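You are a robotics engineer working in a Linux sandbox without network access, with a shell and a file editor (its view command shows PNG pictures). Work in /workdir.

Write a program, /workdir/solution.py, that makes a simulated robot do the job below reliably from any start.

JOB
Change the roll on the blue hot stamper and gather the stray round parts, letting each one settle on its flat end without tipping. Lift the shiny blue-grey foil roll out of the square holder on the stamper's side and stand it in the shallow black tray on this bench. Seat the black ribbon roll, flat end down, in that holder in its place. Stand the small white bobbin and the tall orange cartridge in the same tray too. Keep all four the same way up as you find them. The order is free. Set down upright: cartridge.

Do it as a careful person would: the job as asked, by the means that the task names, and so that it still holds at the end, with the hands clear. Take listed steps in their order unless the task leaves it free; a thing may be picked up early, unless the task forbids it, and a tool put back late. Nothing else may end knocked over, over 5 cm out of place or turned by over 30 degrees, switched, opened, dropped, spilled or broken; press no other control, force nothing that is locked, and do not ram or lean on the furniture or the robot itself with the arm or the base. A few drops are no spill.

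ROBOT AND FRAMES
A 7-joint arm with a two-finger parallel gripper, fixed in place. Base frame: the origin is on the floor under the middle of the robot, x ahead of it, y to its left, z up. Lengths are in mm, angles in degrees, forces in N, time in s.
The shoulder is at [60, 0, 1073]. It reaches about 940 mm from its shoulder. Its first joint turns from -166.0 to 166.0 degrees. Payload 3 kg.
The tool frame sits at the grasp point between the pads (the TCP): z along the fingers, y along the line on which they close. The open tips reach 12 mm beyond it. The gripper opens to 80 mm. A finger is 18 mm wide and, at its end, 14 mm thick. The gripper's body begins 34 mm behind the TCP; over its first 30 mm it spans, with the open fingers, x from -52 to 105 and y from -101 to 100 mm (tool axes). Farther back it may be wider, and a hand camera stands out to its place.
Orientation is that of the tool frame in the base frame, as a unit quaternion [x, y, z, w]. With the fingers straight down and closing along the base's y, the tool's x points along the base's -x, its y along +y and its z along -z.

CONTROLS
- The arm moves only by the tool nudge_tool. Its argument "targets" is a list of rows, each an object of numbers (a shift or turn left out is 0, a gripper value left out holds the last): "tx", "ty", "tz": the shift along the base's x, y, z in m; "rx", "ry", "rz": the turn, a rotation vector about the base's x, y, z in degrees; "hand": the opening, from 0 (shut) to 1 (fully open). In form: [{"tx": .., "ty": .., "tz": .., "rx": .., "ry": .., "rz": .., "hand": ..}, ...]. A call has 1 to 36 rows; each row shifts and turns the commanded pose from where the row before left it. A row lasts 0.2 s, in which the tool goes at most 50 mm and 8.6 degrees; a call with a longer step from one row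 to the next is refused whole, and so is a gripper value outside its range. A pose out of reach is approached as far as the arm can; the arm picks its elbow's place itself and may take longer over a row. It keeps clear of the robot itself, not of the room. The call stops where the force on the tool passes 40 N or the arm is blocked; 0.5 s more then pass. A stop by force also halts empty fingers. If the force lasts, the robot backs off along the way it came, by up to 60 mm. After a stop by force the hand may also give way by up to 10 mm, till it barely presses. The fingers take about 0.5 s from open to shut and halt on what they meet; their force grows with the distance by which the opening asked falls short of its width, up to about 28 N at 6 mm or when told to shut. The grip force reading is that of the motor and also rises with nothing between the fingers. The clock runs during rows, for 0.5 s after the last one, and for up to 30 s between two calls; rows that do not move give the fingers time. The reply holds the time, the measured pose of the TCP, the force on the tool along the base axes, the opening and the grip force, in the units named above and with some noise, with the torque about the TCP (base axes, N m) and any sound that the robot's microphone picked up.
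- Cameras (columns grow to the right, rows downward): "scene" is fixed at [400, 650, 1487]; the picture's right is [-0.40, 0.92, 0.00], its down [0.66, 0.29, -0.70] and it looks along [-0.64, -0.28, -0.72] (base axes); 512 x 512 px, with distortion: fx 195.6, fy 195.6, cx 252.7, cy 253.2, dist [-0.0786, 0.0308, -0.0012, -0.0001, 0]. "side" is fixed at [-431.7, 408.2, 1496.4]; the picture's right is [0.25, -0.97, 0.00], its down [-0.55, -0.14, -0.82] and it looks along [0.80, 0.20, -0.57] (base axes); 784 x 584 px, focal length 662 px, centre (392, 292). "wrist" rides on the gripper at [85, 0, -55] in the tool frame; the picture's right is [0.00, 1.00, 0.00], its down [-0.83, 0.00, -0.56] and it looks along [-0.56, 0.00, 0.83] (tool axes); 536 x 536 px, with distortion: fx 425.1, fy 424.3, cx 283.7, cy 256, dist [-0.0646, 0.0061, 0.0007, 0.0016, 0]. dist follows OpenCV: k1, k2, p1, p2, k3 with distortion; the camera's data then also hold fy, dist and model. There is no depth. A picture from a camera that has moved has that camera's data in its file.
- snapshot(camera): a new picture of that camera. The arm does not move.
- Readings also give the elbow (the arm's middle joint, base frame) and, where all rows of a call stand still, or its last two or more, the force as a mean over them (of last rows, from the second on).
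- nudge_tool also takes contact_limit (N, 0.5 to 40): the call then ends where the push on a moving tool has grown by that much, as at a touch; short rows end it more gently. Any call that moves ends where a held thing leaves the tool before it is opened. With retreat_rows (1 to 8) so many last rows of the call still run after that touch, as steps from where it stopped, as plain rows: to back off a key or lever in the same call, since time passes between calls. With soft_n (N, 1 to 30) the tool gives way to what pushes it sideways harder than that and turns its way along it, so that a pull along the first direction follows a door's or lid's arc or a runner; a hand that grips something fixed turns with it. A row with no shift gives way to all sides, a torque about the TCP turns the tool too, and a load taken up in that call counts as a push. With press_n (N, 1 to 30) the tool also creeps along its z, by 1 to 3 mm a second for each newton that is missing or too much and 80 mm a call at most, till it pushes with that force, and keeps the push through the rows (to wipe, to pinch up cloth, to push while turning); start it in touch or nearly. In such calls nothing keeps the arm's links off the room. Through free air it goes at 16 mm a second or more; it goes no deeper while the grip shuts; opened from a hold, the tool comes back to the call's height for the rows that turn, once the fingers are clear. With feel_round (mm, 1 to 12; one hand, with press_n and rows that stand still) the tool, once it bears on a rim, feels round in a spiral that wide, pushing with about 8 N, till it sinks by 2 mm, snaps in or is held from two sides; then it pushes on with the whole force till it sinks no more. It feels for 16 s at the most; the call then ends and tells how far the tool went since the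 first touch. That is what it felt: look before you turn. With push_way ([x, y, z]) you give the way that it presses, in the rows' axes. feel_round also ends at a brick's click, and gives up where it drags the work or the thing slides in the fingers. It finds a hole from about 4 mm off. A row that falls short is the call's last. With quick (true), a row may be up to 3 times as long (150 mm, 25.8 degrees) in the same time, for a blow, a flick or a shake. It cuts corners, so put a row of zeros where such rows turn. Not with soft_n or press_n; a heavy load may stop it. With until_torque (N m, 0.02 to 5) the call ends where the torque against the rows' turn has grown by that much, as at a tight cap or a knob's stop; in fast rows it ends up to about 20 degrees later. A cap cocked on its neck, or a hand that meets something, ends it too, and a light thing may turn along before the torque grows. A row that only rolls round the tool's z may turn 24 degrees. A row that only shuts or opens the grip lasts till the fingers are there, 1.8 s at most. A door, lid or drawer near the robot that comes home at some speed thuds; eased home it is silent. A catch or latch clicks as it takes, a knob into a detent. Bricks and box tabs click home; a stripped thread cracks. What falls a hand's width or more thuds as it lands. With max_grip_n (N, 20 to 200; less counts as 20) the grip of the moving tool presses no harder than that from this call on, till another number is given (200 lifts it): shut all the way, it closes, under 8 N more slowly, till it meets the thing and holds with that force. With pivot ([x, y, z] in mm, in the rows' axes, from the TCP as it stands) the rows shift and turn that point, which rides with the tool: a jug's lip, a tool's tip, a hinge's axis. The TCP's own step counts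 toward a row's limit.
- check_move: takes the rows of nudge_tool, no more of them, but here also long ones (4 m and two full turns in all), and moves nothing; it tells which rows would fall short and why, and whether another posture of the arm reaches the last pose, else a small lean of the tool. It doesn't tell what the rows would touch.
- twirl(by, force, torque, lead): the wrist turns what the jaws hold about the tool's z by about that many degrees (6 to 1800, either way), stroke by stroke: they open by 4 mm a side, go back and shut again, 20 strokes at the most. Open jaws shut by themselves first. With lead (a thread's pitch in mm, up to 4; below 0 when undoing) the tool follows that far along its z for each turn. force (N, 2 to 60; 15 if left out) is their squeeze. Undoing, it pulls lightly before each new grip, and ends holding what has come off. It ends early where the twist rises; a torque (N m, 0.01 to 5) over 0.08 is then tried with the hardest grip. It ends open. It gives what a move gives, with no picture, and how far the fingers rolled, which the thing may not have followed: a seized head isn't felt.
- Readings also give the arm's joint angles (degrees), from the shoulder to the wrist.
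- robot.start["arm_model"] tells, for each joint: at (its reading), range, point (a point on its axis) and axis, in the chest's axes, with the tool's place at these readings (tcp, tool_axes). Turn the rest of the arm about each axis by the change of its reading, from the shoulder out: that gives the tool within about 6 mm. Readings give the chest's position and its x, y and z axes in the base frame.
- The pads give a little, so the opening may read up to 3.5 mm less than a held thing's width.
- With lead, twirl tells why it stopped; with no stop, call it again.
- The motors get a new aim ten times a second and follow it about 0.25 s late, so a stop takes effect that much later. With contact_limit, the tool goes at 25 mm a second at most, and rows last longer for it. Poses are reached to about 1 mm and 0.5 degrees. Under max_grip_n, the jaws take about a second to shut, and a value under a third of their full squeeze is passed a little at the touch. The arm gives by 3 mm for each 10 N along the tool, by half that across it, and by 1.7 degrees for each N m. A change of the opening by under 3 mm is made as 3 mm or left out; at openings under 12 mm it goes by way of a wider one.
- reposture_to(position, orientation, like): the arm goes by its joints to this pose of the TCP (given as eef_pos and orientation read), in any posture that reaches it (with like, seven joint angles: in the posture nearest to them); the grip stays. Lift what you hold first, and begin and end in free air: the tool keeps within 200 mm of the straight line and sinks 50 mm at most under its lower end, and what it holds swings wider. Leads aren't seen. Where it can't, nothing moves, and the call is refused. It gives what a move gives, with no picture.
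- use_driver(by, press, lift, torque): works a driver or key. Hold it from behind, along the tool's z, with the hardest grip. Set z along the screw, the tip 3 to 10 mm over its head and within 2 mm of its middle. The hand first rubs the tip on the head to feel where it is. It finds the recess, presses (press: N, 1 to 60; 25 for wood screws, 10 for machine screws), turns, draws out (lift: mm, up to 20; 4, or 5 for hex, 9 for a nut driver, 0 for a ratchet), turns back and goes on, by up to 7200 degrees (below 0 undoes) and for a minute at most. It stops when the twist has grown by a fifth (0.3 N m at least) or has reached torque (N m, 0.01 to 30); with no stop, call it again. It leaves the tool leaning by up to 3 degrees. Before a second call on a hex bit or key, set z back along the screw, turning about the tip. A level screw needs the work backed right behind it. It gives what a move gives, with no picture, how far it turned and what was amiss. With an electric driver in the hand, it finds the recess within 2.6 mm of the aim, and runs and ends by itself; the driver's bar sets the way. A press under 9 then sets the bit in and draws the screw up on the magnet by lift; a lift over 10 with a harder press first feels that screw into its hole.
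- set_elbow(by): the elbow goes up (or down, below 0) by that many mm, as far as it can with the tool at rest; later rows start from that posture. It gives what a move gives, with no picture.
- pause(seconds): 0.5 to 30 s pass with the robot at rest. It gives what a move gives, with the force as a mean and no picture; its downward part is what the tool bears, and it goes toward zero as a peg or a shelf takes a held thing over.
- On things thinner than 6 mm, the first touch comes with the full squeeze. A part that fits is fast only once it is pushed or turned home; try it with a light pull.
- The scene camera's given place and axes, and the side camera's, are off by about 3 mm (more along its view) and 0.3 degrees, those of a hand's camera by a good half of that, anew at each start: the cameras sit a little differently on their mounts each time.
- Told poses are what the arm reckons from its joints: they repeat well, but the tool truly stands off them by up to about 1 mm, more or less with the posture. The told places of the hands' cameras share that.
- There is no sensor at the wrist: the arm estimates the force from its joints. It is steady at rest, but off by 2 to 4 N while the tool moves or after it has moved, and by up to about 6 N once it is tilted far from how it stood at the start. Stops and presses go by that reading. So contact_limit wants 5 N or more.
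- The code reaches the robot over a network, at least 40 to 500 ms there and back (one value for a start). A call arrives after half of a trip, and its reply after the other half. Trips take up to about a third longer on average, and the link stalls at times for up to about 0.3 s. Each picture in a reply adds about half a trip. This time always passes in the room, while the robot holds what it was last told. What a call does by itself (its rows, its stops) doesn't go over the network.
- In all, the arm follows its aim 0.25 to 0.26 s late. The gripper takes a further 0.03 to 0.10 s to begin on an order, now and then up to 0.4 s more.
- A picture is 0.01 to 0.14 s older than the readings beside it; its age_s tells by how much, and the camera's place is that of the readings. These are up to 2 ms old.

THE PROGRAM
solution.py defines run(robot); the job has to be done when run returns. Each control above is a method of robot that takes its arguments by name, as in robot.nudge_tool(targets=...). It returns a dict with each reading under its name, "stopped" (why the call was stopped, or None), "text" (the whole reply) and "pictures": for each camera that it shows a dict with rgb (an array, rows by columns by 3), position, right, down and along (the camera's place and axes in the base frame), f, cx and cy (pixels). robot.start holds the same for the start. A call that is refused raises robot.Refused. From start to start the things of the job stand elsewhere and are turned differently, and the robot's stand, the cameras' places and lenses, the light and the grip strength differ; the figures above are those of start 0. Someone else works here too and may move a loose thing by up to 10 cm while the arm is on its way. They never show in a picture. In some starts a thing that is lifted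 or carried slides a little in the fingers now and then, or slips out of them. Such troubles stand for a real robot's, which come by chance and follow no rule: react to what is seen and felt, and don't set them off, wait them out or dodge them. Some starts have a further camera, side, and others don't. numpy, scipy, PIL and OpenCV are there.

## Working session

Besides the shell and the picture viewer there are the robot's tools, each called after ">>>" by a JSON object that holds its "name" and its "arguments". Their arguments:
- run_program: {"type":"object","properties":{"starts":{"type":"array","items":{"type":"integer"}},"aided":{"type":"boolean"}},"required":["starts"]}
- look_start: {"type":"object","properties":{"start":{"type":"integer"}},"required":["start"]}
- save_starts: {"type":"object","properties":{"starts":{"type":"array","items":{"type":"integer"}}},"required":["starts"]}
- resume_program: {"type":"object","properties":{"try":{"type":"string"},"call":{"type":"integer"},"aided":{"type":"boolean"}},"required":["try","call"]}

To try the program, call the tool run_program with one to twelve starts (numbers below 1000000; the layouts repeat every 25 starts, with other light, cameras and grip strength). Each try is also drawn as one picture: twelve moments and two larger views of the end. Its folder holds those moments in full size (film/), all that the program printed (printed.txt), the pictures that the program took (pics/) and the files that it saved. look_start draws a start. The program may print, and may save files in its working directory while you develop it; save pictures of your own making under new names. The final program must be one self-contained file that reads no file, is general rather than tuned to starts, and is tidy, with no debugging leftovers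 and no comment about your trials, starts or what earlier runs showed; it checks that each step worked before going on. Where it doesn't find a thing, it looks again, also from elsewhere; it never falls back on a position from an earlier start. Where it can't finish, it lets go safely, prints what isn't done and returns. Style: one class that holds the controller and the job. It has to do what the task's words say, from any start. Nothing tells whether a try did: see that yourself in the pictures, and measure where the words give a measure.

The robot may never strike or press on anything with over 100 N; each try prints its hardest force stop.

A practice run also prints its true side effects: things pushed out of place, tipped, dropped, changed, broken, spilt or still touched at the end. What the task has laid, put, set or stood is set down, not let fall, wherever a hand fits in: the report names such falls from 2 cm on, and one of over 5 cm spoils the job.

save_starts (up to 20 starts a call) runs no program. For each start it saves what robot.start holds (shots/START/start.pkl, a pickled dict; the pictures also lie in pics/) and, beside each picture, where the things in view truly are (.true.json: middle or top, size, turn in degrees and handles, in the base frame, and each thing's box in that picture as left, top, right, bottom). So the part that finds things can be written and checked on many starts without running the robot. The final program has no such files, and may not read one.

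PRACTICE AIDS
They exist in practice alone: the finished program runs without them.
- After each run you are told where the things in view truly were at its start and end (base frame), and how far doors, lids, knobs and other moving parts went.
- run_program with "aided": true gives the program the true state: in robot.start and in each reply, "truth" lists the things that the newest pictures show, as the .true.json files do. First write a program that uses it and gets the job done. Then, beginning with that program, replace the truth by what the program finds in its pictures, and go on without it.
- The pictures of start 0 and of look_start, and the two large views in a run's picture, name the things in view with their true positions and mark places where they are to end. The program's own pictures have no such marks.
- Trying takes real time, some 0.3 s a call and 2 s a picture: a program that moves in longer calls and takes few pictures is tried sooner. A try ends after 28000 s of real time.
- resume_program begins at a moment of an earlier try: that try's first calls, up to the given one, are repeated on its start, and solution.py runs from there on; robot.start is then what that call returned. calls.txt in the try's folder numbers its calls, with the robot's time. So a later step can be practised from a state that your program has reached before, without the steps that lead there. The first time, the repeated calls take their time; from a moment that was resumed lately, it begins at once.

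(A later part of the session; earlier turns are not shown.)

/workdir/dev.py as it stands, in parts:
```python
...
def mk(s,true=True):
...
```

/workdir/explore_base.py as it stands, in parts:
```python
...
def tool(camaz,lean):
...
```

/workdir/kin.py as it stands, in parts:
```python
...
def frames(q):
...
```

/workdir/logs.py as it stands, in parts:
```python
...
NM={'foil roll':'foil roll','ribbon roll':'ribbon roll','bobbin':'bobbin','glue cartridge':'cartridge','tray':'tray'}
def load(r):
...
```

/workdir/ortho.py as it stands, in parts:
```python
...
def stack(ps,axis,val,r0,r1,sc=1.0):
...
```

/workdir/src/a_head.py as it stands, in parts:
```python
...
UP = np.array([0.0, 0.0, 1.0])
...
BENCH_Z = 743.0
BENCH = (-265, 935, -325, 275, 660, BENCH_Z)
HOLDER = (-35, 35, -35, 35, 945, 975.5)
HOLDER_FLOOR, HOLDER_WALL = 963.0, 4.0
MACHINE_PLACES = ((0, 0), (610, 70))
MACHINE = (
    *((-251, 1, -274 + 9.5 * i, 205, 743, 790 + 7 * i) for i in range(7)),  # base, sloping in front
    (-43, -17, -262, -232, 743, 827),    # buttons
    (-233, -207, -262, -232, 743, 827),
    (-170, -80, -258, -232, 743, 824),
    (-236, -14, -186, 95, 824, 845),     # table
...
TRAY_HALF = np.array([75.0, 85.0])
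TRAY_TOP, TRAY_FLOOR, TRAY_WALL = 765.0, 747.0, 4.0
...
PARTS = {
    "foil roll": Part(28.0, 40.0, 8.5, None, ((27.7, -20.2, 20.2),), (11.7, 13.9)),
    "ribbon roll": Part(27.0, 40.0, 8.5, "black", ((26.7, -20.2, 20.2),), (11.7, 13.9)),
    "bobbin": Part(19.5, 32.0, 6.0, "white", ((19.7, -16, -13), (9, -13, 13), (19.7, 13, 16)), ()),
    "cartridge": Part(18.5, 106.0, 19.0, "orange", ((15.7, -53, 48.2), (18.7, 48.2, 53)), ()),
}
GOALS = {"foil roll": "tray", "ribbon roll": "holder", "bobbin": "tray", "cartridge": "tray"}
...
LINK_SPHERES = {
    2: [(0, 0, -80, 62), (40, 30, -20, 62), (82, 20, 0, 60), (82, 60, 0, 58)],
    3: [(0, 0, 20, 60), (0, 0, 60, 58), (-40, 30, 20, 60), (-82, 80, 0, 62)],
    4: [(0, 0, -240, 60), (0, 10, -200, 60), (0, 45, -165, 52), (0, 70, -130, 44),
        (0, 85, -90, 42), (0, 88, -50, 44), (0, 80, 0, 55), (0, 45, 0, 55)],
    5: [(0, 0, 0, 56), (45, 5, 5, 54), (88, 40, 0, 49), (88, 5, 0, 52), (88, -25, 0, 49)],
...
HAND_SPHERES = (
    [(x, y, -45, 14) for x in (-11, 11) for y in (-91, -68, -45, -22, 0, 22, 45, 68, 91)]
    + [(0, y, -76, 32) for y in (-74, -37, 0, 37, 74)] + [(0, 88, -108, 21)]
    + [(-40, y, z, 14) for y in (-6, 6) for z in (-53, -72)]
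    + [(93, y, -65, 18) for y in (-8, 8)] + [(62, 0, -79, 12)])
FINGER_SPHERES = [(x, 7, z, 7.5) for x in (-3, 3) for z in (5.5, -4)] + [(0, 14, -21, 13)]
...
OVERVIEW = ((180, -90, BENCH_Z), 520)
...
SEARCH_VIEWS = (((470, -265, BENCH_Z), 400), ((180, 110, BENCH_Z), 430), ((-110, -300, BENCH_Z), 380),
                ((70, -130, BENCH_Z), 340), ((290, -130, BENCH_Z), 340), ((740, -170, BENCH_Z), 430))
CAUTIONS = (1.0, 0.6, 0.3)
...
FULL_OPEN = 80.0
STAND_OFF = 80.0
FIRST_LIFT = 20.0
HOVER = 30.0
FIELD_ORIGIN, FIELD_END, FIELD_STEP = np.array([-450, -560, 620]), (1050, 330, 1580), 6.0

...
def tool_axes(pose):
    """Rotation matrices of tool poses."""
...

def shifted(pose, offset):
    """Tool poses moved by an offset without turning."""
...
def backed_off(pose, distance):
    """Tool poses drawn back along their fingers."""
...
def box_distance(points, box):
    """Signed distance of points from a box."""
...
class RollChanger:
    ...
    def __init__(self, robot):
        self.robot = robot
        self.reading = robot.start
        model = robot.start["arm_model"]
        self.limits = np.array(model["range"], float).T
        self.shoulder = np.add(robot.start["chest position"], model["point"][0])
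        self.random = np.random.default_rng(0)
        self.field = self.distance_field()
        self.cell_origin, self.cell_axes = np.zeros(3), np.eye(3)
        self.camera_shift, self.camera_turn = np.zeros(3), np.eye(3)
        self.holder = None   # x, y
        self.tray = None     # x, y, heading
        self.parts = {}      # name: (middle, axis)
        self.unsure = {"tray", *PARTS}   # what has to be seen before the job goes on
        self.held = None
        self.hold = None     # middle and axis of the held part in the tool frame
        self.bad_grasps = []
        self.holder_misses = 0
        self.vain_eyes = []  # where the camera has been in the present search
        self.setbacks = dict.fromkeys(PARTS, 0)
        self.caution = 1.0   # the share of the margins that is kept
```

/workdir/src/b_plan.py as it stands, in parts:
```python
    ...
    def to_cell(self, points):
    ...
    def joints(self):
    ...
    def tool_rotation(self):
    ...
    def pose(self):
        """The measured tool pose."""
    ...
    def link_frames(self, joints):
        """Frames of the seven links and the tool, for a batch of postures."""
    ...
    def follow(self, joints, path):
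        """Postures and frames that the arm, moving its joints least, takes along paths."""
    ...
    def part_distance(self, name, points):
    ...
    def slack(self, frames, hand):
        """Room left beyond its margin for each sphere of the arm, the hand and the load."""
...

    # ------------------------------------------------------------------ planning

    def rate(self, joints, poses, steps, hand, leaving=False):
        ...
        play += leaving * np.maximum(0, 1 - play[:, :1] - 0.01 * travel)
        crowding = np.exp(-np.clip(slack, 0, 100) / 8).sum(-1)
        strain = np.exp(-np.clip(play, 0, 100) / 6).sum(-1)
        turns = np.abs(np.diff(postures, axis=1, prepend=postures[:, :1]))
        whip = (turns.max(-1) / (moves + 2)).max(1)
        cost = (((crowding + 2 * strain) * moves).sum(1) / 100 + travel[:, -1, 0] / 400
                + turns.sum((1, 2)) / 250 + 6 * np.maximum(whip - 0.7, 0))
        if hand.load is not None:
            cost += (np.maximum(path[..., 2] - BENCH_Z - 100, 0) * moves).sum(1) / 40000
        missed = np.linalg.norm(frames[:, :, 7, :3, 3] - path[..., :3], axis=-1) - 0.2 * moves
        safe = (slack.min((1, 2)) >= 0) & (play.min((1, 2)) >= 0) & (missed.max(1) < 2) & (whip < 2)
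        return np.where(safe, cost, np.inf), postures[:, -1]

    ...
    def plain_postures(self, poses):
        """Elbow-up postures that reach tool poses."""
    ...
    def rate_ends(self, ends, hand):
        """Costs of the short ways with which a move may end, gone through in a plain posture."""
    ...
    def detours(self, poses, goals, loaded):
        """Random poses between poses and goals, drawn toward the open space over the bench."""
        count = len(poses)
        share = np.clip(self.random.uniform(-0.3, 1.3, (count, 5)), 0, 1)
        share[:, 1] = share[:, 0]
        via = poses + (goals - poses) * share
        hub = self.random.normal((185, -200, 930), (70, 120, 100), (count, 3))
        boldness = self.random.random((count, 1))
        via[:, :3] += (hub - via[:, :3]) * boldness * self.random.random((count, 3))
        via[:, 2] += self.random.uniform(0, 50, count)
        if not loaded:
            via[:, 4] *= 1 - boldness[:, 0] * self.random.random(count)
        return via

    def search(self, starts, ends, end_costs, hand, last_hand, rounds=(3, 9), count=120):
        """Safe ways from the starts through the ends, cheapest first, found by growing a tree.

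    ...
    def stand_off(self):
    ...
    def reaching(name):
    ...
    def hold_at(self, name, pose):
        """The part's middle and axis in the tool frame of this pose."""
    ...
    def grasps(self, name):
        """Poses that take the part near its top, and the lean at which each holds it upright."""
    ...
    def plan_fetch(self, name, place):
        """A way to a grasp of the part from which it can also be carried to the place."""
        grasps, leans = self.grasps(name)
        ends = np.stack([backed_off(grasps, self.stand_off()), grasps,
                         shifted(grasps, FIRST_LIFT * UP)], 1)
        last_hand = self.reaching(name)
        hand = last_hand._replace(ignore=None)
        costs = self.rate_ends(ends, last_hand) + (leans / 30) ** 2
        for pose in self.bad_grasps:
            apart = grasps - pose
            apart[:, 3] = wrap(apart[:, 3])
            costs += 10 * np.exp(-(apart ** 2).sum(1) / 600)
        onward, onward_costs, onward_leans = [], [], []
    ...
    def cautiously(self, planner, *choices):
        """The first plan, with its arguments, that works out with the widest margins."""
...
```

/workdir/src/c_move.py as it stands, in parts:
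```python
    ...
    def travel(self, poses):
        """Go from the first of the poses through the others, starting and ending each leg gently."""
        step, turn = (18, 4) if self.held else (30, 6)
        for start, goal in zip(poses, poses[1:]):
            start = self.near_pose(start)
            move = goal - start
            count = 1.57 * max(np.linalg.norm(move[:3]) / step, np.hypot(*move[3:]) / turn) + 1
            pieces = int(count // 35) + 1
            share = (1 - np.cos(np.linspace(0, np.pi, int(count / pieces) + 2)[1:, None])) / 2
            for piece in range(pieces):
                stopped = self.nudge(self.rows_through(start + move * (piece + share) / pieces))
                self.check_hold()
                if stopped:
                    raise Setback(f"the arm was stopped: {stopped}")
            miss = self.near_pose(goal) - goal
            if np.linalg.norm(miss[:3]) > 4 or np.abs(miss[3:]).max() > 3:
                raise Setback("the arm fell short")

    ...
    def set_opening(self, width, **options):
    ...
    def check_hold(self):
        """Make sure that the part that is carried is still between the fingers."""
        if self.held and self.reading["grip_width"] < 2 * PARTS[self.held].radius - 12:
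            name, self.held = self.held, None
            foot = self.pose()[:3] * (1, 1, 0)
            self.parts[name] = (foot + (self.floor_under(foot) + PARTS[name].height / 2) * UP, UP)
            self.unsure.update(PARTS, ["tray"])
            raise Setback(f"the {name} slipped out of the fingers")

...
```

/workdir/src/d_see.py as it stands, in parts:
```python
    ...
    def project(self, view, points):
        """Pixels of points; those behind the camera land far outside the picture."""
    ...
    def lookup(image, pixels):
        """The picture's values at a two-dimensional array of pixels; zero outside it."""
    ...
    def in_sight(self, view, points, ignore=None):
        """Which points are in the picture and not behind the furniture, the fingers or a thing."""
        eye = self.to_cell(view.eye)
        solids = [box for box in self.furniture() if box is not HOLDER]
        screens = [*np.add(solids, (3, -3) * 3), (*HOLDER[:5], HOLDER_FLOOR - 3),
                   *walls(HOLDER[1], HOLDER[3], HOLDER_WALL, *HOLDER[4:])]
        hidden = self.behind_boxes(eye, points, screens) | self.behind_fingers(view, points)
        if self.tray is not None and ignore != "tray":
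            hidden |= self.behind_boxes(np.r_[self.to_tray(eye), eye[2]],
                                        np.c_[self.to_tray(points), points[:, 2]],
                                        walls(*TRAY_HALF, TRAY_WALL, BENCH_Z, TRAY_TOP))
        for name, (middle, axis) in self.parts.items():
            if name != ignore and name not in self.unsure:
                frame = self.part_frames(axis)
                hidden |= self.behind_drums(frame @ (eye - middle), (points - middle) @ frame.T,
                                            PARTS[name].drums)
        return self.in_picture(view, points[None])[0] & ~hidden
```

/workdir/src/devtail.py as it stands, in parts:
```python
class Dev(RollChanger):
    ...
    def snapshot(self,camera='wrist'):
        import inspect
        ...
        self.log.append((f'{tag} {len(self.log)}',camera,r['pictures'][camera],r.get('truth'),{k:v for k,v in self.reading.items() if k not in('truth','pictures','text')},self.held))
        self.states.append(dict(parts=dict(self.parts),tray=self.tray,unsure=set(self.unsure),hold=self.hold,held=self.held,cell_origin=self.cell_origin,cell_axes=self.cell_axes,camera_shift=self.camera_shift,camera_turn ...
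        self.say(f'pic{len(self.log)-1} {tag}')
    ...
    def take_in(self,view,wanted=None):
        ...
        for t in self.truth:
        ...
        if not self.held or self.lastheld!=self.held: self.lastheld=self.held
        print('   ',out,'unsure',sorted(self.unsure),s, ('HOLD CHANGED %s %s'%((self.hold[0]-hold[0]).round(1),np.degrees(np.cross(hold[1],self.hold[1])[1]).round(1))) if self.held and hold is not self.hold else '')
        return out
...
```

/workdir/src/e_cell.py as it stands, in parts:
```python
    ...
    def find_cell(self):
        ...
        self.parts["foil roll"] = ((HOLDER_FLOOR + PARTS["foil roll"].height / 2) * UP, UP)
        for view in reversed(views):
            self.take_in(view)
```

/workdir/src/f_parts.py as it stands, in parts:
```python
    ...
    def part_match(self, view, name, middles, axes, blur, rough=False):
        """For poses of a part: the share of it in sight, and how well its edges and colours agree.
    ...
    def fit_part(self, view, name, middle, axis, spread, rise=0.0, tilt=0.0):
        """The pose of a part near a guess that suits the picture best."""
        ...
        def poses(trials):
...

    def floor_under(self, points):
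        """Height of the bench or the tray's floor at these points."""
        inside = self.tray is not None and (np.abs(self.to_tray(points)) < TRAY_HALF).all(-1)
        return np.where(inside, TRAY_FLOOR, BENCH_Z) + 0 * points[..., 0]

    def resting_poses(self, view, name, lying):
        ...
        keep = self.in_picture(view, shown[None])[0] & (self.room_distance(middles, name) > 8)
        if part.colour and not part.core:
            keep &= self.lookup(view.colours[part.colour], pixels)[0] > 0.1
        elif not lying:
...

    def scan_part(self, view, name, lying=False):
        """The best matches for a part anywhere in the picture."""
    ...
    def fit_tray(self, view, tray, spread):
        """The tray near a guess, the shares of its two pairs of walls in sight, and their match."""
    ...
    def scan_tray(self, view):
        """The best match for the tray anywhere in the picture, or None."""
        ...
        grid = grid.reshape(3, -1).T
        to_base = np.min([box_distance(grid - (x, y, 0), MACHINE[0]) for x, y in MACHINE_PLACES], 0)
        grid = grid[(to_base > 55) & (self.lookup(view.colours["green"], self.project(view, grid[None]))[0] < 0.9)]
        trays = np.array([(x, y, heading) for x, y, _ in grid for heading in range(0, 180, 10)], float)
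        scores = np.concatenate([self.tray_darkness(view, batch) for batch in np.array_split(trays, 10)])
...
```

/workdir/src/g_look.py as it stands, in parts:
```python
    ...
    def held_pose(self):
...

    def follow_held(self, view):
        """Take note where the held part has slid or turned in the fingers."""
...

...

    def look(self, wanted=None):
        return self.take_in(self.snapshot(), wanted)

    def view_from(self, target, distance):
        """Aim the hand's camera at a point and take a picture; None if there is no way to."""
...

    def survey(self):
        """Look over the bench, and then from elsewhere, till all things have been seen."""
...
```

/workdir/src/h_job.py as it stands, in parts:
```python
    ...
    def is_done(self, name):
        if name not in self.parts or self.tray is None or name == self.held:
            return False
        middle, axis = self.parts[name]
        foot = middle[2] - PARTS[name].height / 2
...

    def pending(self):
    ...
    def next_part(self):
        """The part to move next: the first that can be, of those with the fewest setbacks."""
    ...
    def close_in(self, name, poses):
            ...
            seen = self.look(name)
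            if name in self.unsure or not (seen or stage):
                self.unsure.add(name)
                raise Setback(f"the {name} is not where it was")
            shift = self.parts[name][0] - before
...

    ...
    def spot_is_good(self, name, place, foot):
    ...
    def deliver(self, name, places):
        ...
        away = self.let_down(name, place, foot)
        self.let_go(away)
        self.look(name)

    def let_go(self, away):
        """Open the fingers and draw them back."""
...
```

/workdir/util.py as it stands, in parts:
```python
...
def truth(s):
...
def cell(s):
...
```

```bash
cd /workdir; cat plantest.py; cat util.py | head -40
```

```text
import sys,time
from util import *
src=open('src/a_head.py').read()+open('src/b_plan.py').read()
exec(compile(src,'sol','exec'))
np.set_printoptions(suppress=True,precision=0,linewidth=170)
class Rb: pass
NM={'foil roll':'foil roll','ribbon roll':'ribbon roll','bobbin':'bobbin','cartridge':'glue cartridge'}
field=None
def mk(s):
    global field
    r=Rb(); r.start=start(s)
    if field is not None: RollChanger.distance_field=lambda s:field
    c=RollChanger(r); field=c.field; c.cell_origin,c.cell_axes=cell(s); T=truth(s)
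    c.tray=np.r_[c.to_cell(T['tray']['centre'])[:2],T['tray']['yaw']-T['hot stamper foil holder']['yaw']]
    for n,m in NM.items(): c.parts[n]=(c.to_cell(T[m]['centre']),UP)
    return c
def go(c,way):
    path=np.concatenate([np.linspace(a,b,30)[1:] for a,b in zip(way,way[1:])])
    q,F=c.follow(c.joints()[None],path[None]); F=F[0,-1,7]
    c.reading=dict(c.reading,**{'joint angles':q[0,-1],'eef_pos':c.cell_axes@F[:3,3]+c.cell_origin,'orientation':Rotation.from_matrix(c.cell_axes@F[:3,:3]).as_quat()})

def move(c,n,place):
    if c.plan_elbow()>3: c.reading=dict(c.reading,**{'joint angles':c.elbow_joints})
    way=c.plan_fetch(n,place).poses; go(c,way); g=way[-2]
    ends,costs=c.place_ends(n,place,g[4],PARTS[n].height-PARTS[n].depth)
    w=c.plan(ends,costs,c.carrying(n,g[None]),c.releasing(n)); w2=w.poses; go(c,w2)
    c.parts[n]=(w2[-2,:3]+UP*(PARTS[n].depth-PARTS[n].height/2),UP)
    return f' {n[:3]}>{place[0]} az{wrap(g[3]):.0f} l{g[4]:.0f}>{wrap(w2[-1,3]):.0f} n{len(way)-3},{len(w2)-3} c{w.cost:.0f}|'
if __name__=='__main__':
  for s in eval(sys.argv[1]):
    c=mk(s); t=time.time(); out=f'{s}:'
    todo=list(PARTS)
    for k in range(6):
        if not todo: break
        n=todo.pop(0)
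        if n=='ribbon roll' and 'foil roll' in todo: todo.append(n); continue
        ok=False
        for c.caution in (1.0,0.6,0.3):
            for place in ('holder' if n=='ribbon roll' else 'tray','bench'):
                try:
                    out+=f'{c.caution}'+move(c,n,place); ok=True; break
                except Setback as e: out+='x'
            if ok: break
        if not ok: todo.append(n)
        elif place=='bench': todo.insert(0,n)
    print(out,'LEFT' if todo else '',f'{time.time()-t:.0f}s',flush=True)
import pickle,json,glob,os
import numpy as np
def truth(s):
    T={}
    for f in glob.glob(f'shots/{s}/pics/*.true.json'):
        for t in json.load(open(f))['things']: T[t['name']]=t
    return T
def start(s): return pickle.load(open(f'shots/{s}/start.pkl','rb'))
def rz(a):
    a=np.radians(a); return np.array([[np.cos(a),-np.sin(a),0],[np.sin(a),np.cos(a),0],[0,0,1]])
import cv2
def cell(s):
    h=truth(s).get('hot stamper foil holder')
    return np.array([h['top'][0],h['top'][1],0.]),rz(h['yaw'])
def toS(pic,o,R):
    p=dict(pic); p['position']=R.T@(np.array(pic['position'],float)-o)
    for k in ('right','down','along'): p[k]=R.T@np.array(pic[k],float)
    return p
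def proj(p,X):
    X=np.asarray(X,float)-p['position']
    z=X@p['along']; zz=np.where(np.abs(z)<1e-6,1e-6,z); x=X@p['right']/zz; y=X@p['down']/zz
    k=p.get('dist'); 
    if k is not None:
        r2=x*x+y*y; g=1+k[0]*r2+k[1]*r2*r2+k[4]*r2**3
        x,y=x*g+2*k[2]*x*y+k[3]*(r2+2*x*x), y*g+k[2]*(r2+2*y*y)+2*k[3]*x*y
        z=np.where(r2>3.5,-1,z)
    return np.stack([p['f']*x+p['cx'],p.get('fy',p['f'])*y+p['cy']],-1),z
def ray(p,uv):
    uv=np.asarray(uv,float).reshape(-1,1,2)
    K=np.array([[p['f'],0,p['cx']],[0,p.get('fy',p['f']),p['cy']],[0,0,1]])
    d=np.array(p['dist'],float) if p.get('dist') is not None else np.zeros(5)
    n=cv2.undistortPointsIter(uv,K,d,None,None,(3,40,1e-7)).reshape(-1,2)
    v=n[:,:1]*p['right']+n[:,1:]*p['down']+p['along']
    return v/np.linalg.norm(v,axis=1,keepdims=True)
def picS(s,c):
    return toS(start(s)['pictures'][c],*cell(s))
def hit(p,uv,axis,val):
    v=ray(p,uv); t=(val-p['position'][axis])/v[:,axis]
    return p['position']+v*t[:,None]
def tri(obs):
```

```bash
cd /workdir; cp -r src src_v1; python3 - <<'E'
import re
def sub(f,a,b,n=1):
    s=open(f).read(); assert s.count(a)>=1,(f,a); open(f,'w').write(s.replace(a,b) if n==0 else s.replace(a,b,n))
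H,P,M,S,C,F,G,J=['src/'+x for x in('a_head.py','b_plan.py','c_move.py','d_see.py','e_cell.py','f_parts.py','g_look.py','h_job.py')]
sub(H,'''        self.held = None
''','''        self.missing = set(self.unsure)  # what has to be searched for
        self.fallen = set()  # parts that slipped and have not been set down since
        self.held = None
''')
sub(H,'''FIRST_LIFT = 20.0
HOVER = 30.0
''','''HOVER = 32.0  # how high a part's foot is lifted over its floor: enough to pass the tray's rim
''')
sub(P,'shifted(grasps, FIRST_LIFT * UP)], 1)','shifted(grasps, max(self.caution, 0.6) * HOVER * UP)], 1)')
sub(P,'''            cost += (np.maximum(path[..., 2] - BENCH_Z - 100, 0) * moves).sum(1) / 40000
''','''            cost += (self.fall_risk(frames[:, :, 7], hand.load) * moves).sum(1) / 40
''')
sub(P,'''    # ------------------------------------------------------------------ planning
''','''    def fall_risk(self, tool, load):
        """How badly a load would fall from these tool frames: little from low over the bare bench."""
        points = load[:, None, :, :3] @ tool[..., :3, :3].swapaxes(-1, -2) + tool[..., None, :3, 3]
        middle = points.mean(2)
        height = points[..., 2].min(2) - load[0, 0, 3] - TRAY_FLOOR
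        return 1 - np.exp(-np.maximum(height - HOVER, 0) / 50) + 0.7 * ~self.over_bare_bench(middle, 25)

    @staticmethod
    def over_bare_bench(points, margin):
        level = points * (1, 1, 0) + BENCH_Z * UP
        to_bases = [box_distance(level - (x, y, 0), MACHINE[0]) for x, y in MACHINE_PLACES]
        return (np.min(to_bases, 0) > margin) & (level[..., 1] > BENCH[2] + margin)

    # ------------------------------------------------------------------ planning
''')
sub(P,'''        via[:, :3] += (hub - via[:, :3]) * boldness * self.random.random((count, 3))
        via[:, 2] += self.random.uniform(0, 50, count)
        if not loaded:
            via[:, 4] *= 1 - boldness[:, 0] * self.random.random(count)
''','''        via[:, :3] += (hub - via[:, :3]) * boldness * self.random.random((count, 3))
        via[:, 2] += self.random.uniform(0, 50, count)
        if loaded:
            low = np.minimum(poses[:, 2], goals[:, 2]) + self.random.uniform(0, 12, count)
            via[::3, 2] = low[::3]
        else:
            via[:, 4] *= 1 - boldness[:, 0] * self.random.random(count)
''')
sub(M,'''            foot = self.pose()[:3] * (1, 1, 0)
            self.parts[name] = (foot + (self.floor_under(foot) + PARTS[name].height / 2) * UP, UP)
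            self.unsure.update(PARTS, ["tray"])
''','''            under = self.pose()[:3] * (1, 1, 0)
            floor = HOLDER_FLOOR if np.linalg.norm(under) < HOLDER[1] else self.floor_under(under)
            self.parts[name] = (under + (floor + PARTS[name].height / 2) * UP, UP)
            self.fallen.add(name)
            self.lose(name)
            self.unsure.update(PARTS, ["tray"])
''')
sub(S,'name != ignore and name not in self.unsure','name != ignore and name not in self.missing')
sub(C,'''UP, UP)
        for view in reversed(views):''','''UP, UP)
        self.missing.discard("foil roll")
        for view in reversed(views):''')
sub(F,'''        if part.colour and not part.core:
''','''        if lying and part.colour == "black":
            keep &= self.floor_under(middles, part.radius) == BENCH_Z
        if part.colour and not part.core:
''')
sub(F,'''    def floor_under(self, points):''','''    def floor_under(self, points, margin=0.0):''')
sub(F,'''< TRAY_HALF).all(-1)
        return np.where(inside''','''< TRAY_HALF + margin).all(-1)
        return np.where(inside''')
sub(F,'''        to_base = np.min([box_distance(grid - (x, y, 0), MACHINE[0]) for x, y in MACHINE_PLACES], 0)
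        grid = grid[(to_base > 55) & (self.lookup(view.colours["green"], self.project(view, grid[None]))[0] < 0.9)]
''','''        green = self.lookup(view.colours["green"], self.project(view, grid[None]))[0]
        grid = grid[self.over_bare_bench(grid, 45) & (green < 0.9)]
''')
s=open(G).read()
i=s.index('    def follow_held'); j=s.index('    def look(')
s=s[:i]+'''    def lose(self, name):
        self.unsure.add(name)
        self.missing.add(name)

    def confirm(self, name):
        self.unsure.discard(name)
        self.missing.discard(name)

    def follow_held(self, view):
        """Take note where the held part has clearly slid or turned in the fingers."""
        still = self.fit_part(view, self.held, *self.held_pose(), 2.5, 2.5)
        moved = self.fit_part(view, self.held, *self.held_pose(), 6, 9, 14)
        if moved.edges > max(still.edges + 0.1, 0.55) and moved.colour > 0.5:
            middle = (moved.middle - self.pose()[:3]) @ self.tool_rotation() * (1, 0, 1)
            axis = moved.axis @ self.tool_rotation() * (1, 0, 1)
            axis /= np.linalg.norm(axis)
            turned = axis @ self.hold[1] < np.cos(np.radians(4))
            self.hold = (middle, axis if turned else self.hold[1])
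        self.parts[self.held] = self.held_pose()

    def follow_tray(self, view):
        """Check the tray's place, and search the picture for it if it is not there."""
        def is_good(fit):
            return fit and min(fit[1]) > 0.5 and fit[2] > 0.52

        fit = None if self.tray is None else self.fit_tray(view, self.tray, 5)
        if fit and max(fit[1]) > 0.3 and fit[2] < 0.3:
            self.lose("tray")
        if "tray" in self.missing and not is_good(fit):
            fit = self.scan_tray(view)
        if is_good(fit):
            self.tray = fit[0]
            self.confirm("tray")

    def note(self, name, seen):
        """Record a sighting; a part that is all but upright on a floor stands on it."""
        middle, axis = seen.middle.copy(), seen.axis
        if axis[2] > 0.997:
            floor = HOLDER_FLOOR if middle[2] > HOLDER[4] else self.floor_under(middle)
            axis, level = UP, floor + PARTS[name].height / 2
            if abs(middle[2] - level) < 6:
                middle[2] = level
        self.parts[name] = (middle, axis)
        self.confirm(name)

    def follow_part(self, view, name, wanted):
        """Check that a part is where it was; tell whether it was seen there."""
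        middle, axis = self.parts[name]
        if self.part_match(view, name, middle[None], axis[None], 1)[0][0] < 0.5:
            return False
        seen = self.fit_part(view, name, middle, axis, 7, 4, 0 if axis[2] == 1 else 8)
        sight = self.to_cell(view.eye) - middle
        steep = sight[2] > 0.7 * np.linalg.norm(sight)
        if seen.edges > 0.65 or (seen.edges > 0.42 and seen.colour > 0.6):
            news = name in self.unsure or np.linalg.norm((seen.middle - middle)[:2]) > 3
            if wanted or (steep and news):
                self.note(name, seen)
            return True
        if seen.share > 0.6 and (seen.edges < 0.25 or seen.colour < 0.4 or steep):
            self.lose(name)
        return False

    def search_part(self, view, name):
        """Search the picture for a part; one that was seen before may also have fallen over."""
        sightings = self.scan_part(view, name)
        if name in self.parts:
            sightings += self.scan_part(view, name, lying=True)
            sightings.append(self.fit_part(view, name, *self.parts[name], 15, 15, 25))
        others = [other for other in self.parts if other not in self.missing]
        sightings = [seen for seen in sightings
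                     if seen.share > 0.6 and seen.edges > 0.5 and seen.colour > 0.62
                     and seen.edges + seen.colour > 1.3
                     and all(self.part_distance(other, seen.middle[None])[0] > 8 for other in others)]
        if not sightings:
            return False
        seen = max(sightings, key=lambda seen: seen.edges + seen.colour)
        # Where both ends look alike, the top is taken to be the one that it toppled toward.
        if name != "cartridge" and seen.axis[2] < 0.3 and seen.axis @ (seen.middle - self.parts[name][0]) < 0:
            seen = seen._replace(axis=-seen.axis)
        self.note(name, seen)
        return True

    def take_in(self, view, wanted=None):
        """Bring what is known up to date; tell whether the wanted part was seen."""
        if self.held:
            self.parts[self.held] = self.held_pose()
            self.follow_held(view)
        self.follow_tray(view)
        seen = {name for name in list(self.parts)
                if name != self.held and self.follow_part(view, name, name == wanted)}
        seen |= {name for name in reversed(PARTS)
                 if name in self.missing - seen and self.search_part(view, name)}
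        return wanted in seen

'''+s[j:]
i=s.index('    def survey')
s=s[:i]+'''    def inspect(self, spot, wanted=None):
        view = self.view_from(*spot)
        if view:
            self.take_in(view, wanted)

    def survey(self):
        """Look over the bench, and then from elsewhere, till all things have been seen."""
        self.vain_eyes = []
        if not self.held:
            self.set_opening(FULL_OPEN)
        self.inspect(OVERVIEW)
        for name in 2 * list(self.parts):
            if name in self.unsure:
                self.inspect((self.parts[name][0], 280), name)
        self.missing |= self.unsure
        for spot in (*SEARCH_VIEWS, OVERVIEW):
            if self.unsure:
                self.inspect(spot)
'''
open(G,'w').write(s)
sub(J,'''name == self.held:
            return False
        middle''','''name in {self.held, *self.fallen}:
            return False
        middle''')
sub(J,'''            if name in self.unsure or not (seen or stage):
                self.unsure.add(name)
''','''            if name in self.unsure or not (seen or stage):
                self.unsure.add(name)
''')
sub(J,'''        self.check_hold()
        self.look()
        middle, axis = self.parts[name]
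        height = middle[2] - PARTS[name].height / 2 - foot[2]
        if not (touched and height < 6 and axis[2] > 0.995 and self.spot_is_good(name, place, foot)):
''','''        self.check_hold()
        self.parts[name] = self.held_pose()
        if not touched or self.pose()[2] - down[2] > (8 if place == "holder" else 12):
''')
sub(J,'''        self.let_go(away)
        self.look(name)
''','''        self.parts[name] = (self.parts[name][0] * (1, 1, 0) + (foot[2] + PARTS[name].height / 2) * UP, UP)
        self.fallen.discard(name)
        self.let_go(away)
        self.look(name)
''')
sub(J,'''        self.parts[name] = self.held_pose()
        if not touched''','''        self.parts[name] = self.held_pose()
        if not touched''')
sub('src/devtail.py',"unsure=set(self.unsure),","unsure=set(self.unsure),missing=set(self.missing),fallen=set(self.fallen),")
sub('src/devtail.py',"'unsure',sorted(self.unsure),s","'unsure',[n[:3]+'!'*(n in self.missing) for n in sorted(self.unsure)],s")
E
cat > plantest.py <<'E'
from dev import *
def mkp(s):
    c=mk(s); T=truth(s); c.unsure=set(); c.missing=set()
    c.tray=np.r_[c.to_cell(T['tray']['centre'])[:2],T['tray']['yaw']-T['hot stamper foil holder']['yaw']]
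    for m,n in NM.items():
        if n!='tray': c.parts[n]=(c.to_cell(T[m]['centre'])*(1,1,0)+UP*((963 if n[0]=='f' else 743)+PARTS[n].height/2),UP)
    c.holder=np.zeros(2); return c
def go(c,way):
    path=np.concatenate([np.linspace(a,b,30)[1:] for a,b in zip(way,way[1:])])
    q,F=c.follow(c.joints()[None],path[None]); F=F[0,-1,7]
    c.reading=dict(c.reading,**{'joint angles':q[0,-1],'eef_pos':c.cell_axes@F[:3,3]+c.cell_origin,'orientation':Rotation.from_matrix(c.cell_axes@F[:3,:3]).as_quat()})
def move(c,n):
    c.reading=dict(c.reading,grip_width=80); c.vain_eyes=[]
    try: go(c,c.cautiously(c.plan_view,(np.array(OVERVIEW[0],float),OVERVIEW[1]))[0])
    except Setback: print('noview')
    way,_=c.cautiously(c.plan_fetch,(n,GOALS[n]),(n,'bench')); k=c.caution; w=way.poses; go(c,w); g=w[-2]
    c.held,c.hold=n,c.hold_at(n,g)
    try: (w2,foot),(_,place)=c.cautiously(c.plan_carry,(n,GOALS[n]),(n,'bench'))
    finally: c.held=None
    go(c,w2.poses); c.parts[n]=(foot+UP*PARTS[n].height/2,UP); p=w2.poses[:-2]
    ft=[(q[:3]+tool_axes(q)@(c.hold[0]-c.hold[1]*PARTS[n].height/2))[2]-743 for q in p]
    L=np.linalg.norm(np.diff(p[:,:3],axis=0),axis=1).sum()
    return f' {n[:3]}>{place[0]}'+(f' C{k},{c.caution}' if min(k,c.caution)<1 else '')+f' l{g[4]:.0f} L{L:.0f} h'+','.join('%.0f'%f for f in ft[1:-1])+'|'
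if __name__=='__main__':
  for s in eval(sys.argv[1]):
    c=mkp(s); t=time.time(); out=f'{s}:'
    for k in range(8):
        n=c.next_part()
        if n is None: break
        try: out+=move(c,n)
        except Setback as e: out+=f' X({e})'; c.setbacks[n]+=1
    print(out,'LEFT' if c.pending() else '',f'{time.time()-t:.0f}s',flush=True)
E
export OMP_NUM_THREADS=1; python3 plantest.py 'range(0,25,2)' > /tmp/a.txt 2>&1 & python3 plantest.py 'range(1,25,2)' > /tmp/b.txt 2>&1; wait; sort -n /tmp/a.txt /tmp/b.txt
```

```text
0: foi>t l35 L358 h286| rib>h l30 L704 h233| bob>t l-10 L292 h69| car>t l30 L309 h47|  10s
1: foi>t l-50 L376 h283,285| rib>h l-55 L527 h247| bob>t l-15 L112 h62| car>t l5 L175 h51|  10s
2: foi>t l35 L363 h256| rib>h l-50 L455 h252| bob>t l20 L250 h40,63| car>t l-20 L248 h42|  9s
3: foi>t l35 L370 h285| rib>h l35 L551 h237| bob>t l-30 L202 h57| car>t l55 L302 h57|  9s
4: foi>t l40 L306 h252| rib>b l-25 L89 h| rib>h l-55 L381 h236| bob>t l-5 L442 h47,48| car>t l-20 L154 h47|  15s
5: foi>t l-50 L363 h277,76| rib>h l-50 L510 h249| bob>t l0 L265 h78| car>t l-5 L288 h|  9s
6: foi>t l-50 L479 h256,52| rib>h l50 L528 h43,245| bob>t l10 L254 h57| car>t l-35 L345 h59|  9s
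7: foi>t l40 L441 h269| rib>h l45 L615 h251| bob>t l15 L424 h68,177| car>t l15 L166 h48|  10s
8: foi>t l35 L454 h290| rib>h l35 L539 h257| bob>t l0 L292 h122| car>t l5 L184 h70|  9s
9: foi>t l-50 L410 h301| rib>h l35 L406 h36,259| bob>t l-15 L335 h50| car>t l0 L210 h88|  11s
10: foi>t l30 L406 h251| rib>h l35 L525 h241| bob>t l-30 L287 h58| car>t l-20 L281 h41|  11s
11: foi>t l35 L369 h274| rib>h l-50 L459 h209| bob>t l-5 L191 h69| car>t l-5 L226 h42|  10s
12: foi>t l35 L398 h254| rib>h l-55 L659 h237| bob>t l-25 L258 h75| car>t l35 L165 h56|  12s
13: foi>t l40 L354 h254,95| rib>h l45 L598 h152,264| bob>t l15 L224 h60| car>t l-20 L140 h62|  11s
14: foi>t l40 L377 h263| rib>h l-50 L598 h267| bob>t l-35 L270 h75| car>t l-15 L236 h73|  10s
15: foi>t l35 L361 h243| rib>h l25 L484 h277| bob>t l0 L410 h88| car>t l40 L277 h37|  12s
16: foi>t l-50 L315 h254| rib>h l-50 L634 h233| bob>t l15 L237 h68| car>t l-5 L248 h42,59|  9s
17: foi>t l30 L372 h255| rib>h l30 L643 h195| bob>t l-20 L247 h97| car>t l-30 L295 h52,45|  11s
18: foi>t l25 L380 h267| rib>h l-50 L623 h36,238| bob>t l15 L321 h71,105| car>t l-45 L336 h50|  10s
19: foi>t l35 L308 h254,223| rib>h l-60 L623 h246| bob>t l0 L187 h54| car>t l15 L458 h54|  10s
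20: foi>t l-50 L356 h276| rib>h l-50 L674 h116,255| X(no way to the bobbin) X(no way to the bobbin) car>t l30 L203 h48| X(no way to the bobbin) X(no way to the bobbin) X(no way to the bobbin) LEFT 16s
21: foi>t l40 L335 h254| rib>h l-50 L470 h262| bob>t l0 L282 h76| car>t l-10 L172 h51|  10s
22: foi>t l35 L351 h256| rib>h l-50 L563 h73,282| bob>t l0 L328 h37| car>t l15 L256 h42|  10s
23: foi>t l25 L421 h267| rib>h C0.6,1.0 l40 L666 h280| bob>t l-20 L187 h49| car>t l-10 L231 h56|  11s
24: foi>t l35 L407 h261| rib>h C0.3,1.0 l35 L746 h272| bob>t l5 L196 h61| car>t l-5 L293 h37|  12s
```

```bash
cd /workdir; cat > t3.py <<'E'
from plantest import *
c=mkp(20); print(c.parts,c.tray,c.to_cell(c.shoulder))
for n in ('foil roll','ribbon roll'): print(move(c,n))
n='bobbin'
go(c,c.cautiously(c.plan_view,(np.array(OVERVIEW[0],float),OVERVIEW[1]))[0])
for c.caution in CAUTIONS:
    g,l=c.grasps(n)
    for lift in (10,20,32):
        ends=np.stack([backed_off(g,c.stand_off()),g,shifted(g,lift*UP)],1)
        k=c.rate_ends(ends,c.reaching(n)); print(c.caution,lift,np.isfinite(k).sum(),g[np.argsort(k)[:4],3:].tolist(),np.sort(k)[:4])
    try: print(c.plan_fetch(n,'tray').poses)
    except Setback as e: print(e)
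E
OMP_NUM_THREADS=1 python3 t3.py; grep -n "" runs/006_start20/printed.txt | tail -5; ls runs/006_start20
```

```text
{'foil roll': (array([  0.,   0., 983.]), array([0., 0., 1.])), 'ribbon roll': (array([ 515., -257.,  763.]), array([0., 0., 1.])), 'bobbin': (array([339., -63., 759.]), array([0., 0., 1.])), 'cartridge': (array([207., 141., 796.]), array([0., 0., 1.]))} [ 196. -107.    1.] [ 279.9 -729.9 1073.1]
 foi>t l-50 L356 h276|
 rib>h l-50 L674 h116,255|
1.0 10 0 [[0.0, -60.0], [0.0, -55.0], [0.0, -50.0], [0.0, -45.0]] [inf inf inf inf]
1.0 20 0 [[0.0, -60.0], [0.0, -55.0], [0.0, -50.0], [0.0, -45.0]] [inf inf inf inf]
1.0 32 0 [[0.0, -60.0], [0.0, -55.0], [0.0, -50.0], [0.0, -45.0]] [inf inf inf inf]
no way to the bobbin
0.6 10 0 [[0.0, -60.0], [0.0, -55.0], [0.0, -50.0], [0.0, -45.0]] [inf inf inf inf]
0.6 20 0 [[0.0, -60.0], [0.0, -55.0], [0.0, -50.0], [0.0, -45.0]] [inf inf inf inf]
0.6 32 0 [[0.0, -60.0], [0.0, -55.0], [0.0, -50.0], [0.0, -45.0]] [inf inf inf inf]
no way to the bobbin
0.3 10 0 [[0.0, -60.0], [0.0, -55.0], [0.0, -50.0], [0.0, -45.0]] [inf inf inf inf]
0.3 20 0 [[0.0, -60.0], [0.0, -55.0], [0.0, -50.0], [0.0, -45.0]] [inf inf inf inf]
0.3 32 0 [[0.0, -60.0], [0.0, -55.0], [0.0, -50.0], [0.0, -45.0]] [inf inf inf inf]
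no way to the bobbin
calls.txt
dbg.txt
film
film.png
log.pkl
pics
printed.txt
solution.py
```

```bash
cd /workdir; cut -c1-150 runs/006_start20/dbg.txt | grep -iE "bob|plan" | head -20; python3 - <<'E'
from util import *
for s in range(40):
    T=truth(s); o,R=cell(s)
    print(s,*[(R.T@(np.array(T[n]['centre'])-o))[:2].round().astype(int) if n in T else None for n in('ribbon roll','bobbin','glue cartridge','tray')], (R.T@(np.array([60,0,0])-o))[:2].round())
E
```

```text
bobbin tray 1.0
    bobbin [ 237. -126.  763.] [ 235.8 -126.1  773.     0.   -30. ]
0 [ 508 -233] [ 420 -290] [140 100] [ 134 -197] [ 472. -697.]
1 [ 359 -298] [ 305 -163] [129  -8] [ 185 -190] [ 372. -648.]
2 [231 -57] [107 -30] [323 -39] [ 102 -246] [ 322. -697.]
3 [ 404 -262] [ 298 -147] [59 63] [ 157 -220] [ 480. -730.]
4 [ 318 -170] [ 434 -271] [314 -21] [126 -38] [ 180. -630.]
5 [327 -84] [219   1] [221 113] [ 128 -227] [ 280. -580.]
6 [ 320 -300] [199  35] [330  77] [ 124 -235] [ 173. -697.]
7 [ 483 -292] [185  47] [168 -33] [ 221 -219] [ 238. -598.]
8 [ 373 -300] [163   0] [ 129 -110] [ 168 -253] [ 287. -648.]
9 [208 -65] [218  31] [  27 -233] [ 159 -261] [ 280. -680.]
10 [ 361 -292] [280 -20] [259  71] [ 162 -250] [ 523. -647.]
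11 [ 280 -204] [ 292 -285] [225  17] [ 113 -221] [ 270. -690.]
12 [ 481 -257] [284 -78] [  22 -132] [ 179 -251] [ 572. -598.]
13 [ 352 -270] [169  18] [ 317 -202] [ 147 -212] [ 188. -648.]
14 [ 404 -297] [ 439 -227] [232  18] [ 167 -253] [ 622. -648.]
15 [ 285 -241] [219  98] [43 51] [ 127 -230] [ 430. -580.]
16 [ 482 -275] [308  89] [ 322 -193] [139 -46] [ -60. -590.]
17 [ 484 -278] [245 -59] [292   5] [ 154 -212] [ 423. -648.]
18 [ 440 -256] [ 91 -14] [ 69 123] [ 235 -204] [ 572. -598.]
19 [ 481 -298] [ 164 -289] [311  35] [105 -78] [ 530. -580.]
20 [ 515 -257] [339 -63] [207 141] [ 196 -107] [ 280. -730.]
21 [283 -87] [ 415 -268] [ 326 -164] [ 116 -217] [ 430. -680.]
22 [ 322 -180] [ 448 -296] [120  96] [ 110 -194] [ 373. -698.]
23 [ 471 -244] [ 313 -169] [245  32] [ 171 -231] [ 580. -530.]
24 [ 561 -246] [147 -39] [130  79] [ 119 -245] [ 580. -530.]
25 [ 508 -233] [ 420 -290] [140 100] [ 134 -197] [ 472. -697.]
26 [ 359 -298] [ 305 -163] [129  -8] [ 185 -190] [ 372. -648.]
27 [231 -57] [108 -29] [323 -39] [ 103 -245] [ 322. -697.]
28 [ 404 -262] [ 298 -147] [59 63] [ 157 -220] [ 480. -730.]
29 [ 318 -170] [ 434 -271] [314 -21] [126 -38] [ 180. -630.]
30 [327 -84] [219   1] [221 113] [ 128 -227] [ 280. -580.]
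31 [ 320 -300] [199  35] [330  77] [ 124 -235] [ 173. -697.]
32 [ 483 -292] [185  47] [168 -33] [ 221 -219] [ 238. -598.]
33 [ 373 -300] [163   0] [ 129 -110] [ 168 -253] [ 287. -648.]
34 [208 -65] [218  31] [  27 -233] [ 159 -261] [ 280. -680.]
35 [ 361 -292] [280 -20] [259  71] [ 162 -250] [ 523. -647.]
36 [ 280 -204] [ 292 -285] [225  17] [ 113 -221] [ 270. -690.]
37 [ 481 -257] [284 -78] [  22 -132] [ 179 -251] [ 572. -598.]
38 [ 352 -270] [169  18] [ 317 -202] [ 147 -212] [ 188. -648.]
39 [ 404 -297] [ 439 -227] [232  18] [ 167 -253] [ 622. -648.]
```

```bash
cd /workdir; cut -c1-150 runs/006_start20/dbg.txt | sed -n '/^bobbin tray/,+12p'; cat > t3.py <<'E'
from plantest import *
c=mkp(20)
for n in ('foil roll','ribbon roll'): print(move(c,n))
print(c.parts)
n='bobbin'
def names(c,hand):
    N=[f'L{l}.{i}' for l,s in LINK_SPHERES.items() for i in range(len(s))]+[f'H{i}' for i in range(len(HAND_SPHERES))]+[f'F{i}' for i in range(2*len(FINGER_SPHERES))]
    return N
for c.caution in (1,0.3):
    g,l=c.grasps(n); hand=c.reaching(n)
    q=c.plain_postures(g); F=c.link_frames(q); s=c.slack(F[:,None],hand)[:,0]; N=names(c,hand)
    play=np.minimum(q-c.limits[0],c.limits[1]-q).min(1)
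    for i in np.argsort(-s.min(1))[:8]: print(c.caution,g[i,3:],[(N[j],round(float(s[i,j]),1)) for j in np.argsort(s[i])[:3]],q[i].round(),play[i].round())
E
OMP_NUM_THREADS=1 python3 t3.py
```

```text
bobbin tray 1.0
132.1 pre [298.5 -63.  838.5  -0.2 -30.1] F[2.1, 0.3, -2.4] w60.8 g0.0 None
137.3 at [337.6 -62.9 770.3  -0.3 -30.3] F[-1.7, 1.2, -1.9] w60.8 g0.1 stopped in row 17: the force on the tool changed by as much as was asked; the c
139.9 shut [337.7 -63.1 770.4   0.3 -30.3] F[-2.3, 1.6, -1.9] w38.8 g29.1 None
141.8 lift [339.3 -63.3 789.5  -0.3 -29.8] F[-1.0, 0.0, -4.0] w38.8 g29.3 None
   in hand [  0.7   0.3 -11.5] {'yaw': 62.0, 'tilt': 0, 'foot_top_z': [762.0, 794.0]}
148.2 hover [ 235.7 -126.   803.     0.2  -30.2] F[0.2, -1.0, -2.2] w38.8 g29.3 None
   in hand [  1.3   0.  -11. ] {'yaw': 62.0, 'tilt': 0, 'foot_top_z': [776.0, 808.0]}
151.1 near [ 236.2 -126.7  778.1    0.1  -30.2] F[0.0, 0.6, -2.4] w38.8 g29.0 None
153.6 down [ 236.1 -126.6  774.5    0.1  -30.2] F[0.4, -0.1, -0.9] w38.8 g28.4 stopped in row 8: the force on the tool changed by as much as was asked
155.0 paused [ 236.2 -126.6  774.5    0.1  -30.2] F[0.7, -0.2, -1.0] w38.8 g29.5 None
   in hand [  0.8   0.6 -11.5] {'yaw': 62.0, 'tilt': 0, 'foot_top_z': [747.0, 779.0]}
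156.8 open [ 236.2 -126.6  774.5    0.1  -30.2] F[0.7, -0.2, -1.2] w50.8 g0.1 None
 foi>t l-50 L356 h276|
 rib>h l-50 L674 h116,255|
{'foil roll': (array([164.3, -66.5, 767. ]), array([0., 0., 1.])), 'ribbon roll': (array([  0.,   0., 983.]), array([0., 0., 1.])), 'bobbin': (array([339., -63., 759.]), array([0., 0., 1.])), 'cartridge': (array([207., 141., 796.]), array([0., 0., 1.]))}
1 [180.  35.] [('H24', -2.0), ('H26', -2.0), ('H29', 1.9)] [  9.  49.  -9.  93. -40.  47. 123.] -4.0
1 [190.  35.] [('H24', -2.9), ('F1', -2.0), ('H26', -0.9)] [ 10.  48. -11.  98. -45.  40. 119.] -0.0
1 [  0. -40.] [('H29', -6.0), ('H28', -6.0), ('H26', -0.7)] [ 11.  51. -10.  92. -44.  51. -53.] 48.0
1 [ 10. -40.] [('H29', -6.5), ('H28', -5.2), ('F4', -2.3)] [ 11.  48. -11.  97. -50.  43. -56.] 51.0
1 [350. -40.] [('H28', -6.5), ('H29', -5.2), ('F5', -2.3)] [ 10.  53.  -8.  86. -38.  59. -50.] 46.0
1 [350. -45.] [('H26', -6.5), ('H24', -5.8), ('F5', -2.4)] [ 11.  55.  -8.  83. -41.  63. -48.] 44.0
1 [  0. -45.] [('H26', -6.5), ('H24', -6.4), ('H29', 1.5)] [ 12.  52. -10.  90. -48.  55. -50.] 47.0
1 [ 10. -45.] [('H24', -6.5), ('H26', -6.0), ('F4', -2.4)] [ 13.  49. -11.  96. -55.  46. -51.] 50.0
0.3 [180.  35.] [('H24', 2.2), ('H26', 2.2), ('H29', 6.1)] [  9.  49.  -9.  93. -40.  47. 123.] -4.0
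0.3 [190.  35.] [('F1', -0.3), ('H24', 1.3), ('H26', 3.3)] [ 10.  48. -11.  98. -45.  40. 119.] -0.0
0.3 [  0. -40.] [('H29', -1.8), ('H28', -1.8), ('H26', 3.5)] [ 11.  51. -10.  92. -44.  51. -53.] 48.0
0.3 [ 10. -40.] [('H29', -2.3), ('H28', -1.0), ('F4', -0.5)] [ 11.  48. -11.  97. -50.  43. -56.] 51.0
0.3 [350. -40.] [('H28', -2.3), ('H29', -1.0), ('F5', -0.5)] [ 10.  53.  -8.  86. -38.  59. -50.] 46.0
0.3 [350. -45.] [('H26', -2.3), ('H24', -1.6), ('F5', -0.7)] [ 11.  55.  -8.  83. -41.  63. -48.] 44.0
0.3 [  0. -45.] [('H26', -2.3), ('H24', -2.2), ('F5', 5.7)] [ 12.  52. -10.  90. -48.  55. -50.] 47.0
0.3 [ 10. -45.] [('H24', -2.3), ('H26', -1.8), ('F4', -0.7)] [ 13.  49. -11.  96. -55.  46. -51.] 50.0
```

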